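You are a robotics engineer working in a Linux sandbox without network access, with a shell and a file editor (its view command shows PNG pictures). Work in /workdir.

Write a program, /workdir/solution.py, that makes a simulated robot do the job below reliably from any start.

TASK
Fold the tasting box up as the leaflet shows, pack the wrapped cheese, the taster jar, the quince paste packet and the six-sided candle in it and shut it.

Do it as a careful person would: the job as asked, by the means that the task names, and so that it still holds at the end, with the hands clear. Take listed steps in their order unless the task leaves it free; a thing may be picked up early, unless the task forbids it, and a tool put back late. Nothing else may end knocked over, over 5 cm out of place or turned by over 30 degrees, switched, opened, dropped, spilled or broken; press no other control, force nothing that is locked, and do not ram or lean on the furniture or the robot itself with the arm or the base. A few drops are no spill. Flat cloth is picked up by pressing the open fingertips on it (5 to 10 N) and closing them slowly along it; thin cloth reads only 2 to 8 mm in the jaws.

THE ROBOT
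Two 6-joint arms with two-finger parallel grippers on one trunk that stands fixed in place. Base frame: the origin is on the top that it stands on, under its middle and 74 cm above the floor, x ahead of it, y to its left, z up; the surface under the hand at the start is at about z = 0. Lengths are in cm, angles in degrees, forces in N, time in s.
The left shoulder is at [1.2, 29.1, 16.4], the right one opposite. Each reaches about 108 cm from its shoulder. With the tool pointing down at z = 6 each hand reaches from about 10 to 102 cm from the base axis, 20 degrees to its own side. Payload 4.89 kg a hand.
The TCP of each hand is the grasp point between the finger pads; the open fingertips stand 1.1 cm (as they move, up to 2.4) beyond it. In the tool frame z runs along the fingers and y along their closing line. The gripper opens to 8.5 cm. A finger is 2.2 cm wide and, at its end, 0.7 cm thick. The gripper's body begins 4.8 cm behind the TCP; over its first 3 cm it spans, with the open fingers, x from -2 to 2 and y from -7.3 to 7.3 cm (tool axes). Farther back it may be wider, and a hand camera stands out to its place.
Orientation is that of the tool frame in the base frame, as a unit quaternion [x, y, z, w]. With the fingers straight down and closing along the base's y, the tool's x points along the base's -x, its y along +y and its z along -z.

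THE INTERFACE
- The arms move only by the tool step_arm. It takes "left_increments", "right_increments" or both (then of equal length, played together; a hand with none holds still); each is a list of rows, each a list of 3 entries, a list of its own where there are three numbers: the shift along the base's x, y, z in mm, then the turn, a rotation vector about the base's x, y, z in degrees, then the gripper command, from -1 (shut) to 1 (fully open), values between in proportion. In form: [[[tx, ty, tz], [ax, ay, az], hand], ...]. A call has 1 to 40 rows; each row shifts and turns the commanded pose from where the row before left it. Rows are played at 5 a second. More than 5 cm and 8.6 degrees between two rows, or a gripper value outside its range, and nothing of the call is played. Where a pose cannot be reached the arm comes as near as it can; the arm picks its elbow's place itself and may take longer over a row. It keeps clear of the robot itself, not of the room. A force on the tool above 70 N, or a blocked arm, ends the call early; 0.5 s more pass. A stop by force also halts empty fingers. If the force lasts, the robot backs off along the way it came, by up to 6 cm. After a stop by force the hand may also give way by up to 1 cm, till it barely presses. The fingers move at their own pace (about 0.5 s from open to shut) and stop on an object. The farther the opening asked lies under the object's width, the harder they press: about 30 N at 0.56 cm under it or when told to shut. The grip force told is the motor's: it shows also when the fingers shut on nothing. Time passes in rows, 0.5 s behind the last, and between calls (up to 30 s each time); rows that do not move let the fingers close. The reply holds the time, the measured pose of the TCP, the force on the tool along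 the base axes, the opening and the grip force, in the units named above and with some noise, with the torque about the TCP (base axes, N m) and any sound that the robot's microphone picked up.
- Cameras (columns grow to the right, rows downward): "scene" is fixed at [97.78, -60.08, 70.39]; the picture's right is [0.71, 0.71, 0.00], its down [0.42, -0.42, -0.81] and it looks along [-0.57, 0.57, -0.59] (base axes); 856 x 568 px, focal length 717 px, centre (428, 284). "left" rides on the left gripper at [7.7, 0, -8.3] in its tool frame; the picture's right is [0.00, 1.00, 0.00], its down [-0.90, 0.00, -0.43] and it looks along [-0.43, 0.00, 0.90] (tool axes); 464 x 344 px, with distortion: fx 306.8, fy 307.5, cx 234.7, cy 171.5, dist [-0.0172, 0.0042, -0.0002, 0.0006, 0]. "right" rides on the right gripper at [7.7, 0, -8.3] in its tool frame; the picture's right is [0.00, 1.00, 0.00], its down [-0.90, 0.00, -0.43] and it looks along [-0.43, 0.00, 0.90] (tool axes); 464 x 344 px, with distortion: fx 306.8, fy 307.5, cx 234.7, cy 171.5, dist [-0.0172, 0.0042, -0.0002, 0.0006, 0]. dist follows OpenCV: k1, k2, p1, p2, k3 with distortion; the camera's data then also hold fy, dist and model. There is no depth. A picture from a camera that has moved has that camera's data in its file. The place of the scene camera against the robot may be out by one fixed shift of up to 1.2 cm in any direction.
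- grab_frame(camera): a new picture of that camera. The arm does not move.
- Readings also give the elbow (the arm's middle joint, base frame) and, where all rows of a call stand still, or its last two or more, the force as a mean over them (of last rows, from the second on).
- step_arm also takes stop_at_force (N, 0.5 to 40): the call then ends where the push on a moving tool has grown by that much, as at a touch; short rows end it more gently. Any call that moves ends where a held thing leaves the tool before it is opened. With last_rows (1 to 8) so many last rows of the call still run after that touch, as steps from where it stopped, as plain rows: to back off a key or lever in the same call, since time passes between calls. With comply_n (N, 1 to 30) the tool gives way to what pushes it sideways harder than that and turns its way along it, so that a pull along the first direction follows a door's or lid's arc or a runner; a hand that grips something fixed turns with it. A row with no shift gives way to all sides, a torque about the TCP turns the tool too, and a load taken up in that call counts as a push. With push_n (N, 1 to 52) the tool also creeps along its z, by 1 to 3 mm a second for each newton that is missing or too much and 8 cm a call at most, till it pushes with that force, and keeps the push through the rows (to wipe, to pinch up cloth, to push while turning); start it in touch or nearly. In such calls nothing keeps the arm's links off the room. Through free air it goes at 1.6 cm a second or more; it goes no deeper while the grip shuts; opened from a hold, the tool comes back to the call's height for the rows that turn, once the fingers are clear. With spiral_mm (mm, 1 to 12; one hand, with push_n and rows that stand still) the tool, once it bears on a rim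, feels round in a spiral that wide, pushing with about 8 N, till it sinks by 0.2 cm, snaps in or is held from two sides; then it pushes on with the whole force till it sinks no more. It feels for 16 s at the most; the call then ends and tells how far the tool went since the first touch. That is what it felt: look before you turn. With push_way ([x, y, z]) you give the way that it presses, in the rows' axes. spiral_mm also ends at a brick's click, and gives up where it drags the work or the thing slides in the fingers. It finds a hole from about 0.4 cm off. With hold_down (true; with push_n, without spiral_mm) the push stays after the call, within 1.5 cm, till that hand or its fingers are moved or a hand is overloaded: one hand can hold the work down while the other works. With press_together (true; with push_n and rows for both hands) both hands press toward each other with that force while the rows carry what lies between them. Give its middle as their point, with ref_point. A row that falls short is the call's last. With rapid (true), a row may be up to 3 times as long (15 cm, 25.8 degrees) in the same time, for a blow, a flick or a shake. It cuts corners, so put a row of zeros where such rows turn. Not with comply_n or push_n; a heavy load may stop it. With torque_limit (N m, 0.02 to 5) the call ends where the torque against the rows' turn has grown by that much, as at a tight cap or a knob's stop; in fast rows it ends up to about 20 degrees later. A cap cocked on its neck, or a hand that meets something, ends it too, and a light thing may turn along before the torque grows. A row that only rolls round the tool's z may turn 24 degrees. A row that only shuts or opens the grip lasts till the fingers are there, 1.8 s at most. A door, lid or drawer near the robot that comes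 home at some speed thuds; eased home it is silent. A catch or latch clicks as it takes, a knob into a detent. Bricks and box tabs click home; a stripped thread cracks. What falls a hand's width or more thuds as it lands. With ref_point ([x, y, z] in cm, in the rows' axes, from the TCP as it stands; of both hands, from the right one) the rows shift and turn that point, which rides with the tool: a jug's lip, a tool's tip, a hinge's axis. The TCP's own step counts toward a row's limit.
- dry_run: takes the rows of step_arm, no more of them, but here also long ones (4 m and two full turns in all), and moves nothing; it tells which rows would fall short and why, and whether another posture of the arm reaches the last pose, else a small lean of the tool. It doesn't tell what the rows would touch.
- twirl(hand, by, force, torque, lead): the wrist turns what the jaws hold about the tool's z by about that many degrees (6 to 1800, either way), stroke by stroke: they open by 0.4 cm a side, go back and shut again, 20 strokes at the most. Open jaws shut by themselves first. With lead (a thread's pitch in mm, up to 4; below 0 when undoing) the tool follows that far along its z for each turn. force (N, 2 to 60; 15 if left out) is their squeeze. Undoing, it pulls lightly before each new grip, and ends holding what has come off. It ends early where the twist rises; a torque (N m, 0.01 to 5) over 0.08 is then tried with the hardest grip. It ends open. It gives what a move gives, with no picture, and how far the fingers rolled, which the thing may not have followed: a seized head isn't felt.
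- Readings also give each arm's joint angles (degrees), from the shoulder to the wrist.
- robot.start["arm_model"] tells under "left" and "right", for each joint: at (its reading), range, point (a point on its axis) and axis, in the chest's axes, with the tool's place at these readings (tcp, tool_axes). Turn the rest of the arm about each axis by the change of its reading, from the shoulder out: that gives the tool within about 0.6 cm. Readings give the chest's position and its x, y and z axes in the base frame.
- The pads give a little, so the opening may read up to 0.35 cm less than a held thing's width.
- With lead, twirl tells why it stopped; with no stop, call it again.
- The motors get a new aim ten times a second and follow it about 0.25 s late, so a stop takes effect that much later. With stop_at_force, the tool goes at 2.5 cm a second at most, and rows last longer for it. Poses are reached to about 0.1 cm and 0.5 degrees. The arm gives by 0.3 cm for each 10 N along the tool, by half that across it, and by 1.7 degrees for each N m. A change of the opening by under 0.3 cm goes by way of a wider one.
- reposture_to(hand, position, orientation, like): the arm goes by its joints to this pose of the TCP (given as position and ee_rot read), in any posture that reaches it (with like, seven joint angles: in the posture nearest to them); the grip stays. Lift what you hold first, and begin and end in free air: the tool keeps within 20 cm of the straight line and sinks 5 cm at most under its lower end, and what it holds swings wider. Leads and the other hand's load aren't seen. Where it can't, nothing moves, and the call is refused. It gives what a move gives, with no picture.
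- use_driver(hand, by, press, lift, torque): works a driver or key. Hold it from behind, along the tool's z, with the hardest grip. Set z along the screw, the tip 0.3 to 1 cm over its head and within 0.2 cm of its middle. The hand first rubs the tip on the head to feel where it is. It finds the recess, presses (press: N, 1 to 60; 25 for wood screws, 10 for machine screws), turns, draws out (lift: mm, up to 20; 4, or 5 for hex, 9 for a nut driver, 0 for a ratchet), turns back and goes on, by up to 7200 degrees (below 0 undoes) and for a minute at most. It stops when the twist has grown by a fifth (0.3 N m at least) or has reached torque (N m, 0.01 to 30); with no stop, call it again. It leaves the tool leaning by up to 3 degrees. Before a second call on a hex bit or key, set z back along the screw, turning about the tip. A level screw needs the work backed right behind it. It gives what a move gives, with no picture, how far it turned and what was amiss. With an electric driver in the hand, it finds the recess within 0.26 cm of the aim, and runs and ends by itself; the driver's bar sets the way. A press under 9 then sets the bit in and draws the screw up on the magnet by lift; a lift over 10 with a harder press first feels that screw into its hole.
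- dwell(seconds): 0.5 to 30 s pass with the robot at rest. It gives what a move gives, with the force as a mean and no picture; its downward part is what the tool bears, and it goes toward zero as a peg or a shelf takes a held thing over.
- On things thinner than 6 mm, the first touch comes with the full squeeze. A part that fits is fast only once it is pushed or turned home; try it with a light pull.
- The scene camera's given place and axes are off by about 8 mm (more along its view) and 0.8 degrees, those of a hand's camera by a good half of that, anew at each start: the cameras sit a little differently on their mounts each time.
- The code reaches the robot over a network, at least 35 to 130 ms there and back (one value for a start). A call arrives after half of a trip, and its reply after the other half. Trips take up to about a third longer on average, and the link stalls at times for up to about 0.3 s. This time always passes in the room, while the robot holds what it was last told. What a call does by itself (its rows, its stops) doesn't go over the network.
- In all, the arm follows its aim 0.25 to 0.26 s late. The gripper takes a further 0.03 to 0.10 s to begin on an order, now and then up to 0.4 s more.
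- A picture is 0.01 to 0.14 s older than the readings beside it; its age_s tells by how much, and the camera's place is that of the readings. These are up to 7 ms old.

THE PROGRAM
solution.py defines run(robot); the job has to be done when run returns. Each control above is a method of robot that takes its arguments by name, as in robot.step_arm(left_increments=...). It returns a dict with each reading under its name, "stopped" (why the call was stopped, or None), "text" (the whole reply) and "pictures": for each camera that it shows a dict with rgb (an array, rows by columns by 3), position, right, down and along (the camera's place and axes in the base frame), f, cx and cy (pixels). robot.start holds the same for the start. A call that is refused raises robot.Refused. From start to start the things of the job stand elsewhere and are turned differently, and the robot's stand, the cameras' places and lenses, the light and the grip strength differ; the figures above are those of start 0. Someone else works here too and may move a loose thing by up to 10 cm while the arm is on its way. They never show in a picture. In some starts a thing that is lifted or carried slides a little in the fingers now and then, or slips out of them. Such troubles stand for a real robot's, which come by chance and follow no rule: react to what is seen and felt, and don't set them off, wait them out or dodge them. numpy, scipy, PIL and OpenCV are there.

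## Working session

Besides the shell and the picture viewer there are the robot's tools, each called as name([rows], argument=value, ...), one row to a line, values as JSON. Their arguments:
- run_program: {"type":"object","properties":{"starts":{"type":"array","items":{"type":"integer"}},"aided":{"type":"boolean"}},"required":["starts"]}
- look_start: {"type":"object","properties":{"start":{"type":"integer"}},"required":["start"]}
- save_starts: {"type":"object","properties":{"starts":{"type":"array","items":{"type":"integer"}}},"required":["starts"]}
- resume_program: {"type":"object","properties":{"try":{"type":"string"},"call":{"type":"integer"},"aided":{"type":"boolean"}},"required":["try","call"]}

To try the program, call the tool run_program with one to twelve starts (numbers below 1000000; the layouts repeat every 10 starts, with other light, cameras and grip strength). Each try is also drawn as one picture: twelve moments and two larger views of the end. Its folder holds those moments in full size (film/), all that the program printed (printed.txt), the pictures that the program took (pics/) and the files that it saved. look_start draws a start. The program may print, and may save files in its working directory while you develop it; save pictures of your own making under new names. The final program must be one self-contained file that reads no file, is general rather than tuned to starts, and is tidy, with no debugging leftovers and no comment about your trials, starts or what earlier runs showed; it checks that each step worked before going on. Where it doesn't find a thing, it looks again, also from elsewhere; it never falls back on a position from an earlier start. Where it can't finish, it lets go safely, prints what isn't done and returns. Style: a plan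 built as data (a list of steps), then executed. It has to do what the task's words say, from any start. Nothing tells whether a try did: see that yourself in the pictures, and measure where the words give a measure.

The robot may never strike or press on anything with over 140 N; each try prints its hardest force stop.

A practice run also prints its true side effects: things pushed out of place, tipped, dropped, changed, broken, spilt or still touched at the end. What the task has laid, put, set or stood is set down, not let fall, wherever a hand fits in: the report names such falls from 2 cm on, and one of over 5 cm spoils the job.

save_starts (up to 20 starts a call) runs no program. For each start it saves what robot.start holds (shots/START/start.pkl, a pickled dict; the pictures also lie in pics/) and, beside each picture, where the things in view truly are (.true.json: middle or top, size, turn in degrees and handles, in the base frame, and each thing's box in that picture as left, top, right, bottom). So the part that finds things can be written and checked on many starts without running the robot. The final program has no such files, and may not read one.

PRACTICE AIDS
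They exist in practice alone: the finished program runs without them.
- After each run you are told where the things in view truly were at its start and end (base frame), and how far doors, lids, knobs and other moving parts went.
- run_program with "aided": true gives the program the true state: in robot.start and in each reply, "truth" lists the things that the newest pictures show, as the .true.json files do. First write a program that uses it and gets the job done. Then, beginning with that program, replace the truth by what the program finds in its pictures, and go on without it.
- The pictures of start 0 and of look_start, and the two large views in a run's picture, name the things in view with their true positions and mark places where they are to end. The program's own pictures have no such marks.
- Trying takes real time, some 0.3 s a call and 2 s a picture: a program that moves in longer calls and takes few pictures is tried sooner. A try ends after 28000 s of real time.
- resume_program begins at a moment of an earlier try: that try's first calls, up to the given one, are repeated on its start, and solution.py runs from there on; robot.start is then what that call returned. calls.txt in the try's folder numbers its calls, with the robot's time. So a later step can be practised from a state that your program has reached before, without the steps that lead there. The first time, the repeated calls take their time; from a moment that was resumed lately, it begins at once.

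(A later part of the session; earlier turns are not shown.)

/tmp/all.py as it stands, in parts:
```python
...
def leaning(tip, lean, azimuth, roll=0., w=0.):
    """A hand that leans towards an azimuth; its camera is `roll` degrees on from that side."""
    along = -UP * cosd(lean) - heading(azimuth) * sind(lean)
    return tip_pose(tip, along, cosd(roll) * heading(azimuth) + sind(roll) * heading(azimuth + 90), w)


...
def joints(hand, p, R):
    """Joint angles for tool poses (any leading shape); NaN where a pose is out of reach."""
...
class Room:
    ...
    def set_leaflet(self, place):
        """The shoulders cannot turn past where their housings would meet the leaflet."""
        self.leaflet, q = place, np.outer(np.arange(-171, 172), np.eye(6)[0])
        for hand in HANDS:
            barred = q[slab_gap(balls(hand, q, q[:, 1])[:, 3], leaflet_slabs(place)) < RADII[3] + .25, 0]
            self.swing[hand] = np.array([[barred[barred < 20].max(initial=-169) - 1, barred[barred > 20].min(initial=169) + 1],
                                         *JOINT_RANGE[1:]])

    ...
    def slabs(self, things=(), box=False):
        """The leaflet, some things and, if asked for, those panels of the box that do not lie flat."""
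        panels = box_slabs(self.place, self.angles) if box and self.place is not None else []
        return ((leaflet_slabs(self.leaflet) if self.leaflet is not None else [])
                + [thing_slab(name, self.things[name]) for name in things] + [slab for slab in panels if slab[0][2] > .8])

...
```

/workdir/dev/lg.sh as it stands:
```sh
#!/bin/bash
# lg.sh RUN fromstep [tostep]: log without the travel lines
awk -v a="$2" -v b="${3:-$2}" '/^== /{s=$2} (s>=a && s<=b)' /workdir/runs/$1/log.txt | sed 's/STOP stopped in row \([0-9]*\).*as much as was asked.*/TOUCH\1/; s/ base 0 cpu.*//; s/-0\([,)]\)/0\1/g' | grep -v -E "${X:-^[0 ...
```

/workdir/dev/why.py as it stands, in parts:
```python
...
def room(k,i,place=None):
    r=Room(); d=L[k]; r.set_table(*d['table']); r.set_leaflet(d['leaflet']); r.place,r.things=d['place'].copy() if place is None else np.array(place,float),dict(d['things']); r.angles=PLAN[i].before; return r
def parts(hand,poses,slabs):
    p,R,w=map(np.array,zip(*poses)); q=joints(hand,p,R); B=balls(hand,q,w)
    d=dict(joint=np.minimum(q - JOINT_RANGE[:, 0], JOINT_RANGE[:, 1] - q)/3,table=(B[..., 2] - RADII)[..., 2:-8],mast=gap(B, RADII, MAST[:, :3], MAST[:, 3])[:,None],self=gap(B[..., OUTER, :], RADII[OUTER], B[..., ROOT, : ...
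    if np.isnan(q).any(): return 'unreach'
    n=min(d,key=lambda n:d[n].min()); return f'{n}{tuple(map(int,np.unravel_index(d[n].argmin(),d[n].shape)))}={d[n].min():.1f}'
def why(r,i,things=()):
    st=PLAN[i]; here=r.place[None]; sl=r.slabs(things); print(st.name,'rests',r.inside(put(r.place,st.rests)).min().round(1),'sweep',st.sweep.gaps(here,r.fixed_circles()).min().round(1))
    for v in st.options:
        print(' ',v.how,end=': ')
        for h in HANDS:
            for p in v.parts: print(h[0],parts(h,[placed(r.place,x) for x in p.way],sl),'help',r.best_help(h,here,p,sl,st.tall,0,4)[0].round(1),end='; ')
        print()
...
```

```bash
cd /workdir; X=xxxx W=210 bash dev/lg.sh 050_start11 12 | head -14;  X=xxxx W=200 bash dev/lg.sh 050_start10 15 | head -8; grep LEAFLET runs/050_start1[01]/log.txt; grep -E "^52[34] " runs/050_start11/calls.txt | cut -c1-200; cat > /tmp/w6.py <<'E'
exec(open('/workdir/dev/why.py').read())
r=room(0,15,(0,0,0)); r.set_leaflet(np.array([17.6,1.6,89])); print(r.swing['left'][0], r.swing['right'][0])
for p in ((31,38),):
  for roll in (0,90): print(parts('left',[leaning((*p,1),0,0,roll,6)],r.slabs()), joints('left',*leaning((*p,1),0,0,roll,6)[:2]))
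r.set_leaflet(np.array([16.5,-2.3,89])); print(r.swing['left'][0], r.swing['right'][0])
for p in ((43,-44),(36,-30)):
  for roll in (0,): print(parts('right',[leaning((*p,1),0,0,roll,6)],r.slabs()), joints('right',*leaning((*p,1),0,0,roll,6)[:2]))
E
python3 /tmp/w6.py
```

```text
== 12 pack the cheese at call 517
   CHOICE left [ 3.7 -3.7 45. ] 4.0 cpu 0
518 932s travel<bring R26 tip(14.66,-41.20,17.01) w8.53 F(0,0,0) |   
   THING#74 cheese True err (-0.10,0.00,1.00)
520 934s carry<park R4 tip(14.56,-41.29,7.69) w7.26 F(-1,1,0) | at=(40.9,-0.5,-16.9)  
521 937s carry<park R14 tip(14.47,-41.27,1.70) w7.26 F(0,0,-1) |   
522 939s carry<park R5 tip(14.35,-41.40,1.23) w5.17 F(0,0,1) |   
523 940s carry<park R4 tip(14.20,-41.40,9.29) w5.17 F(1,-1,-1) | cheese=(42.8,-44.1,9.4,-136.0)  
524 944s travel<carry R14 tip(3.96,-29.89,9.28) w5.17 F(1,0,0) | at=(40.9,-0.5,-16.8) cheese=(36.0,-29.9,9.4,-76.0)tilt1 leaflet=(18.9,-2.9,13.3,95.0)  
525 947s set_down<carry R13 tip(3.90,-29.95,2.82) w5.17 F(1,0,0) | cheese=(36.0,-30.0,3.0,-76.0)  
526 950s touch<set_down R13 tip(3.85,-29.96,1.24) w5.17 F(1,-1,1) | cheese=(35.9,-30.0,1.4,-76.0) TOUCH11
527 952s carry<park R4 tip(3.83,-29.89,1.44) w6.20 F(0,0,1) |   
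528 953s back_off<carry R5 tip(3.76,-29.85,9.29) w6.20 F(-1,-1,-1) |   
529 955s travel<bring R6 tip(3.96,-29.59,17.19) w8.50 F(1,0,1) | at=(40.9,-0.5,-16.9)  
== 15 pack the candle at call 472
   CHOICE left [ -3.7  -3.7 -45. ] 4.0 cpu 0
473 848s travel<bring L25 tip(-30.16,58.45,16.94) w8.52 F(0,0,0) | at=(43.0,-26.6,-17.0)  
   THING#75 candle True err (0.15,0.12,-1.00)
475 849s carry<pack L4 tip(-29.96,58.84,7.48) w6.31 F(0,1,0) | leaflet=(17.7,1.6,13.3,89.0)  
476 852s carry<pack L13 tip(-29.82,58.96,1.41) w6.31 F(2,0,0) | leaflet=(18.2,1.7,13.3,87.0)  
477 854s carry<pack L5 tip(-29.82,58.96,1.01) w4.14 F(1,0,1) | candle=(31.8,38.2,1.3,138.0)  
478 856s carry<pack L4 tip(-29.74,58.90,9.00) w4.14 F(-1,0,0) | candle=(31.9,38.2,9.3,138.0)  
runs/050_start10/log.txt:   LEAFLET True (17.2,1.6,89.0)
runs/050_start11/log.txt:   LEAFLET True (16.3,-2.7,89.0)
523 940.5 s step_arm
524 944.0 s step_arm
[-170.  170.] [-170.  170.]
slab(0, 1)=0.8 [-22.9 -20.2 158.3 138.1  90.  157.1]
slab(0, 1)=0.8 [ -22.9  -20.2  158.3  138.1   90.  -112.9]
[-170.  170.] [-15. 170.]
slab(0, 1)=-0.7 [-24.3   2.2 142.  144.2  90.  155.7]
joint(0, 5)=-0.8 [ -2.7  -5.  148.9 143.8  90.  177.3]
```

```bash
cd /workdir; ls; wc -l src/*.py
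```

```text
dev
pics
runs
shots
solution.py
src
start0
v
  203 src/a_geometry.py
   97 src/b_motion.py
  118 src/c_box.py
  333 src/d_sight.py
  301 src/e_room.py
  394 src/f_steps.py
  508 src/g_job.py
 1954 total
```

```bash
cd /workdir; cat src/e_room.py
```

```text
# ---------------------------------------------------------------- planning

FEET = np.array([[0, 0, 6.3], [6, 42, 7.7], [6, -42, 7.7]])        # x, y, radius of the mast's and the arms' feet
FENCE = 67.                                                        # the arms need this much room to each side
TIGHT, ROOMY, AMPLE = .6, 1.3, 4.                                  # clearances: to go on, to aim for, and enough

Part = namedtuple('Part', 'way helps')                             # key poses of one hand, and choices for the other
Variant = namedtuple('Variant', 'how parts')
Choice = namedtuple('Choice', 'score hand how ways helps')


def stacked(ways):
    """Ways of equal length as one pose of arrays."""
    return Pose(*(np.array([[pose[i] for pose in way] for way in ways]) for i in range(3)))


def spread_over(places, points):
    """Points of the box's frame at each of many places."""
    return np.asarray(points, float) @ np.swapaxes(turn(places[:, 2]), 1, 2) + (places * [1, 1, 0])[:, None]


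def seen_from(places, points):
    """Points of the base frame in the box's frame at each of many places."""
    return (points - (places * [1, 1, 0])[:, None]) @ turn(places[:, 2])


def outlines(states, names=PANELS):
    return [corners[name] for corners, name in product(map(panel_corners, states), names)]


class Footprint:
    """How far it is from some convex outlines, seen from above."""

    def __init__(self, some):
        chart = np.ones((400, 400), np.uint8)
        for corners in some:
            cv2.fillConvexPoly(chart, np.int32(np.rint(corners[:, 1::-1] * 2 + 200)), 0)
        self.far = np.minimum(cv2.distanceTransform(chart, cv2.DIST_L2, 5) / 2, 99)

    def gaps(self, places, circles):
        """The gap to each circle (x, y, radius) at each place."""
        cells = np.clip(np.rint(seen_from(places, circles * [1, 1, 0]) * 2 + 200), 0, 399).astype(int)
        return self.far[cells[..., 0], cells[..., 1]] - circles[:, 2]

    def passing(self, place, goals, circles):
        """The least gap to each circle on the straight slide to each goal."""
        return np.min([self.gaps(place + t * (goals - place), circles) for t in steps(1 / 12, 1, 1 / 12)], 0)

    def reachable(self, place, goals, circles):
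        """Those goals to which a straight slide meets none of the circles."""
        return goals[(self.passing(place, goals, circles) >= np.minimum(self.gaps(place[None], circles) - .3, .6)).all(1)]


class Room:
    """What is known of the table and of all that is on it."""

    def __init__(self):
        self.table = self.place = self.leaflet = self.leaflet_home = None
        self.fence, self.swing = (-FENCE, FENCE), dict.fromkeys(HANDS, JOINT_RANGE)
        self.angles, self.things, self.packed, self.locked, self.kept_free = {}, {}, {}, set(), []
        self.failures, self.random, self.passed = 0, np.random.default_rng(0), {hand: np.zeros((0, 6)) for hand in HANDS}

    def whim(self, *shape):
        """A little chance in each choice after a step has failed, so that the next try is not the same."""
        return self.failures * self.random.random(shape)

    def set_leaflet(self, place):
        """The shoulders cannot turn past where their housings would meet the leaflet."""
        self.leaflet, q = place, np.outer(np.arange(-171, 172), np.eye(6)[0])
        for hand in HANDS:
            barred = q[slab_gap(balls(hand, q, q[:, 1])[:, 3], leaflet_slabs(place)) < RADII[3] + .25, 0]
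            self.swing[hand] = np.array([[barred[barred < 20].max(initial=-169) - 1, barred[barred > 20].min(initial=169) + 1],
                                         *JOINT_RANGE[1:]])

    def set_table(self, place, half):
        """The arms may reach a little beyond the table's ends; farther out there may be a wall."""
        self.table, ends = (place, half), place[1] + (np.abs(turn(place[2])[1, :2]) @ half + 11) * np.array([-1, 1])
        self.fence = min(ends[0], -FENCE), max(ends[1], FENCE)

    def inside(self, points):
        """How far points lie inside the table's edge."""
        place, half = self.table
        return (half - np.abs((points[..., :2] - place[:2]) @ turn(place[2])[:2, :2])).min(-1)

    def fixed_circles(self):
        places = [place for place in (self.leaflet, *self.kept_free) if place is not None]
        return np.vstack([FEET, *(put(place, border(LEAFLET_FOOT, 2)[:, :3]) + [0, 0, .5] for place in places)])

    def packed_places(self):
        return {name: put(self.place, spot) for name, spot in self.packed.items()}

    def thing_circles(self, names):
        return np.reshape([[*self.things[name][:2], np.linalg.norm(THINGS[name].outline, axis=1).max()]
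                           for name in names], (-1, 3))

    def slabs(self, things=(), box=False):
        """The leaflet, some things and, if asked for, those panels of the box that do not lie flat."""
        panels = box_slabs(self.place, self.angles) if box and self.place is not None else []
        return ((leaflet_slabs(self.leaflet) if self.leaflet is not None else [])
                + [thing_slab(name, self.things[name]) for name in things] + [slab for slab in panels if slab[0][2] > .8])

    def clearance(self, hand, q, w, slabs):
        """An arm's balls, and how clear it is of its joints' stops, the table, the fence, the mast, itself and some slabs."""
        B = balls(hand, q, w)
        return B, np.nan_to_num(np.min([
            (np.minimum(B[..., 1] - self.fence[0], self.fence[1] - B[..., 1]) - RADII).min(-1),
            np.minimum(q - self.swing[hand][:, 0], self.swing[hand][:, 1] - q).min(-1) / 3,
            (B[..., 2] - RADII)[..., 2:-8].min(-1), gap(B, BERTH, MAST[:, :3], MAST[:, 3]) + 1,
            gap(B[..., OUTER, :], RADII[OUTER], B[..., ROOT, :], RADII[ROOT]) - 2.8,
            (slab_gap(B, slabs) - RADII)[..., 2:].min(-1)], 0), nan=-99)

    def clear_at(self, hand, poses, slabs):
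        p, R, w = map(np.array, zip(*poses))
        return self.clearance(hand, joints(hand, p, R), w, slabs)

    def reach(self, hand, places, ways, slabs, tall=()):
        """An arm's balls and least clearance for each place of the box and each way."""
        ways, R = stacked(ways), turn(places[:, 2])[:, None, None]
        q = joints(hand, (R @ ways.p[..., None])[..., 0] + (places * [1, 1, 0])[:, None, None], R @ ways.R)
        B, clear = self.clearance(hand, q, ways.w, slabs)
        if tall:
            links = seen_from(places, B[..., LINKS, :].reshape(len(places), -1, 3)).reshape(B[..., LINKS, :].shape)
            clear = np.fmin(clear, (slab_gap(links, tall) - RADII[LINKS]).min(-1))
        return B, np.where(np.ptp(q[..., 5], axis=-1) < 180, clear.min(-1), -99)

    def best_help(self, hand, places, part, slabs, tall, least, enough):
        """For each place, the clearance of a part with the best help of the other hand, and which that is."""
        B, own = (a[:, 0] for a in self.reach(hand, places, [part.way], slabs, tall))
        which = np.zeros(len(places), int)
        if part.helps is None:
            return own, which
        best, first = np.full(len(places), -99.), 0
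        while first < len(part.helps):
            left = np.flatnonzero((own > least) & (best < np.minimum(own, enough)))
            if not len(left):
                break
            some = part.helps[first:first + 1 + 300 // len(left)]
            C, clear = self.reach(other(hand), places[left], some, slabs, tall)
            between = np.minimum(gap(B[left, None], BERTH, C[..., LINKS, :], BERTH[LINKS]),
                                 gap(B[left, None][..., LINKS, :], BERTH[LINKS], C[..., HAND, :], BERTH[HAND]))
            clear = np.fmin(np.minimum(clear, np.minimum(own[left, None], enough)), between.min(-1) + .5)
            better = clear.max(1) > best[left]
            best[left[better]], which[left[better]] = clear.max(1)[better], first + clear.argmax(1)[better]
            first += len(some)
        return best, which

    def choose(self, step, things):
        """The best way to do a step where the box is, clear of some things; None if there is none."""
        here, slabs, best, top = self.place[None], self.slabs(things), None, -np.inf
        if (self.inside(put(self.place, step.rests)).min() < 0
                or step.sweep.gaps(here, self.fixed_circles()).min() < 0
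                or step.sweep.gaps(here, self.thing_circles(things)).min(initial=9) < 0):
            return None
        for variant, hand in product(step.options, HANDS):
            shunned = self.whim()
            least = max(TIGHT, top + shunned)
            found = [self.best_help(hand, here, part, slabs, step.tall, least, AMPLE) for part in variant.parts]
            score = min(AMPLE, *(clear[0] for clear, _ in found))
            if score > least:
                top = score - shunned
                best = Choice(score, hand, variant.how, [part.way for part in variant.parts],
                              [part.helps and part.helps[i[0]] for part, (_, i) in zip(variant.parts, found)])
        return best

    def suits(self, step, places, need):
        """Whether a step can be done at each of many places."""
        fit = ((self.inside(spread_over(places, step.rests)).min(1) > 1.2)
               & (step.footprint.gaps(places, self.fixed_circles()).min(1) > 1))
        done, slabs = np.zeros(len(places), bool), self.slabs()
        for variant, hand in product(step.options, HANDS):
            left = np.flatnonzero(fit & ~done)
            for part in variant.parts:
                if len(left):
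                    left = left[self.best_help(hand, places[left], part, slabs, step.tall, need, need + .1)[0] > need]
            done[left] = True
        return done

    def in_the_way(self, goals):
        """For each goal, which things the box would meet as it slides there."""
        return Footprint(outlines([self.angles])).passing(self.place, goals, self.thing_circles(self.things)) < 1.5

    def better_place(self, coming, turns, least=0):
        """A place within a straight slide at which the next step, and as many more as may be, can be done."""
        moves = np.array(list(product(range(-24, 37, 2), range(-42, 43, 3), turns)))
        goals = self.place + moves[np.linalg.norm(moves[:, :2], axis=1) >= least]
        goals = goals[self.inside(spread_over(goals, coming[0].rests)).min(1) > 1.2]
        goals = Footprint(outlines([self.angles])).reachable(self.place, goals, self.fixed_circles())
        for need in (ROOMY + .8, ROOMY + .2, TIGHT + .3):
            left = goals[self.suits(coming[0], goals, need)] if len(goals) else goals
            if len(left) >= 8:
                break
        if not len(left):
            return None
        cost = (np.linalg.norm((left - self.place)[:, :2], axis=1) + .3 * np.abs(left[:, 2] - self.place[2])
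                + 25 * self.in_the_way(left).sum(1) + 4 * self.whim(len(left)))
        alive = np.argsort(cost)[:1500]
        for step in coming[1:]:
            if len(alive):
                alive = alive[self.suits(step, left[alive], need)]
                cost[alive] -= 8
        return left[cost.argmin()]

    def best_stroke(self, grips, place, move, own, slabs):
        """The hand, the grip and the largest part of a move that it can make with a thing of some `own` slabs."""
        places = place + steps(0, 1, 1 / 6)[:, None] * move
        ways, tall = [[moved(grip, 7 * UP), grip] for grip in grips], [slab for slab in own if slab[0][2] > 6]
        clear = np.array([np.minimum.accumulate(self.reach(hand, places, ways, slabs, tall)[1]) for hand in HANDS])
        merit = np.where(clear > TIGHT, np.minimum(clear, AMPLE) + 4 * np.arange(7)[:, None] + 2 * self.whim(*clear.shape), -99)[:, 1:]
        hand, part, grip = np.unravel_index(merit.argmax(), merit.shape)
        return HANDS[hand], grips[grip], (part + 1) / 6 * (merit.max() > 0)

    def leaflet_stroke(self, goal):
        return self.best_stroke(LEAFLET_GRIPS, self.leaflet, goal - self.leaflet, leaflet_slabs(NOWHERE), box_slabs(self.place, self.angles))

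    def leaflet_aside(self):
        """A place for the leaflet, a straight slide away, as far as may be from where both arms work well."""
        goals = self.leaflet + np.array(list(product(range(-40, 41, 2), range(-68, 69, 4), [0])))
        goals = goals[self.inside(spread_over(goals, border(LEAFLET_FOOT, 9)[:, :3])).min(1) > 2]
        blank = carried(panel_frames(self.place, self.angles), EDGE_PANEL, EDGE_POINT)[::3] * [1, 1, 0]
        foot = Footprint([LEAFLET_FOOT])
        goals = foot.reachable(self.leaflet, goals, np.vstack([FEET, self.thing_circles(self.things), blank]) + UP)
        far = foot.gaps(goals, np.array([[34, -12, 0], [34, 12, 0]])).sum(1)
        return next((goal for goal in goals[np.argsort(-far)][:40] if self.leaflet_stroke(goal)[2] == 1), None)

    def free_places(self, name, goal, hands):
        """Places for a thing that are out of the box's way up to its goal, and that some hands can reach upright."""
        spots = np.array([(x, y, 2.6) for x in range(-30, 80, 3) for y in range(-84, 85, 3)])
        others = np.vstack([self.fixed_circles(), FEET[1:] + 9 * UP, self.thing_circles(self.things)])
        space = np.minimum(self.inside(spots) + 2.5, (np.linalg.norm((spots[:, None] - others)[..., :2], axis=2) - others[:, 2]).min(1))
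        away = Footprint(outlines([{}])).gaps(self.place + steps(0, 1, 1 / 6)[:, None] * (goal - self.place), spots).min(0)
        cost = np.linalg.norm((spots - self.things[name])[:, :2], axis=1) - 4 * np.minimum(away, 18) - 12 * np.minimum(space, 9)
        cost += 80 * (spots[:, 0] < 10)
        places = np.array([(*spots[i, :2], yaw) for i in np.argsort(cost) if space[i] > 6.5 and away[i] > 5
                           for yaw in range(0, 360, 90)]).reshape(-1, 3)
        way = [moved(grasp(name), 10 * UP), grasp(name)]
        fit = {hand: self.reach(hand, places, [way], self.slabs())[1][:, 0] > 2 for hand in HANDS}
        return np.vstack([places[:0], *(places[fit[hand] & fit[second]][:8] for hand in hands for second in HANDS)])

    def carries(self, name, goals, grips):
        """Ways to take a thing to one of some goals, the best first: hand, grip, and its places before and after."""
        starts = self.things[name] + np.outer(np.arange(0, 360, max(30, THINGS[name].period)), UP)
        others, found = [thing for thing in self.things if thing != name], []
        for grip, hand in product(grips, HANDS):
            wide = moved(grip, w=min(OPEN, grip.w + 2))
            first = self.reach(hand, starts, [[moved(wide, 10 * UP), wide]], self.slabs(others, box=True))[1][:, 0]
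            second = self.reach(hand, goals, [[moved(grip, 10 * UP), grip]], self.slabs(others))[1][:, 0]
            spins = [joints(hand, put(place, grip.p), turn(place[2]) @ grip.R)[5] for place in (*starts, *goals)]
            swing = np.nan_to_num(np.abs(np.subtract.outer(spins[:len(starts)], spins[len(starts):])))
            clear = np.minimum.outer(first, second)
            far = np.linalg.norm((starts[0] - SHOULDER * MIRROR[hand])[:2]) + np.linalg.norm((goals - starts[0])[:, :2], axis=1)
            merit = np.minimum(clear, 3) - swing / 400 - 4 * grip.R[2, 2] - far / 40 - grip.w / 4 + self.whim(*clear.shape) / 2
            i, j = np.unravel_index(np.where(clear > TIGHT, merit, -99).argmax(), merit.shape)
            if clear[i, j] > TIGHT:
                found.append((-merit[i, j], len(found), hand, grip, starts[i], goals[j]))
        return [way[2:] for way in sorted(found)]

    def route(self, hand, start, goal, second, w, room):
        """Joint angles from one pose to another that keep some `room` to all things and to the second arm's balls."""
        slabs = self.slabs(self.things, box=True)
        weights = np.array([1.6, 1.6, 1.2, .7, .7, .5])

        def clearance(q):
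            B, clear = self.clearance(hand, q, np.full(len(q), w), slabs)
            return np.fmin(np.minimum(clear, (B[..., 2] - RADII)[:, -8:].min(1) - 1), apart(B, second))

        def free(a, b):
            q = np.linspace(a, b, 2 + int(np.abs((b - a) * weights).max() / 2))
            need = np.minimum(room, (ends - .15 + .04 * np.linalg.norm((q[:, None] - nodes[:2]) * weights, axis=2)).min(1))
            return (clearance(q) > need).all()

        vias = [moved(pose, up * UP) for up in (0, 5, 10, 16, 24) for pose in (start, goal)]
        nodes = joints(hand, np.array([pose.p for pose in vias]), np.array([pose.R for pose in vias]))
        ends = clearance(nodes[:2])
        if not (ends[0] > -50 and ends[1] >= 0):
            return None
        random = self.random
        for count in (0, 60) if room > 2 else (0, 60, 300):
            between = nodes[0] + random.random((count, 6)) * (nodes[1] - nodes[0])
            between[::3, 1:3] = random.uniform([-30, 50], [30, 110], (count // 3, 2))
            between[1::3, 1:3] = random.uniform([-45, 95], [-5, 145], (count // 3, 2))
            between += random.normal(0, [15, 10, 12, 0, 8, 30], (count, 6))
            between[:, 3] = between[:, 1] + between[:, 2] - random.uniform(*np.sort(nodes[:2] @ [0, 1, 1, -1, 0, 0]) + [-10, 10], count)
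            nodes = np.vstack([nodes, between, self.passed[hand][:30 * (count == 60)]])
            nodes = np.vstack([nodes[:2], nodes[2:][clearance(nodes[2:]) > room + .2]])
            lengths = np.linalg.norm((nodes[:, None] - nodes) * weights, axis=2) + 8
            for _ in range(20 + count):
                cost, before = dijkstra(lengths, indices=1, return_predecessors=True)
                if np.isinf(cost[0]):
                    break
                path = [0]
                while path[-1] != 1:
                    path.append(before[path[-1]])
                blocked = [(i, j) for i, j in zip(path, path[1:]) if not free(nodes[i], nodes[j])]
                if not blocked:
                    self.passed[hand] = np.vstack([nodes[path], self.passed[hand][:30]])
                    return nodes[path]
                for i, j in blocked:
                    lengths[i, j] = lengths[j, i] = 0
        return None
```

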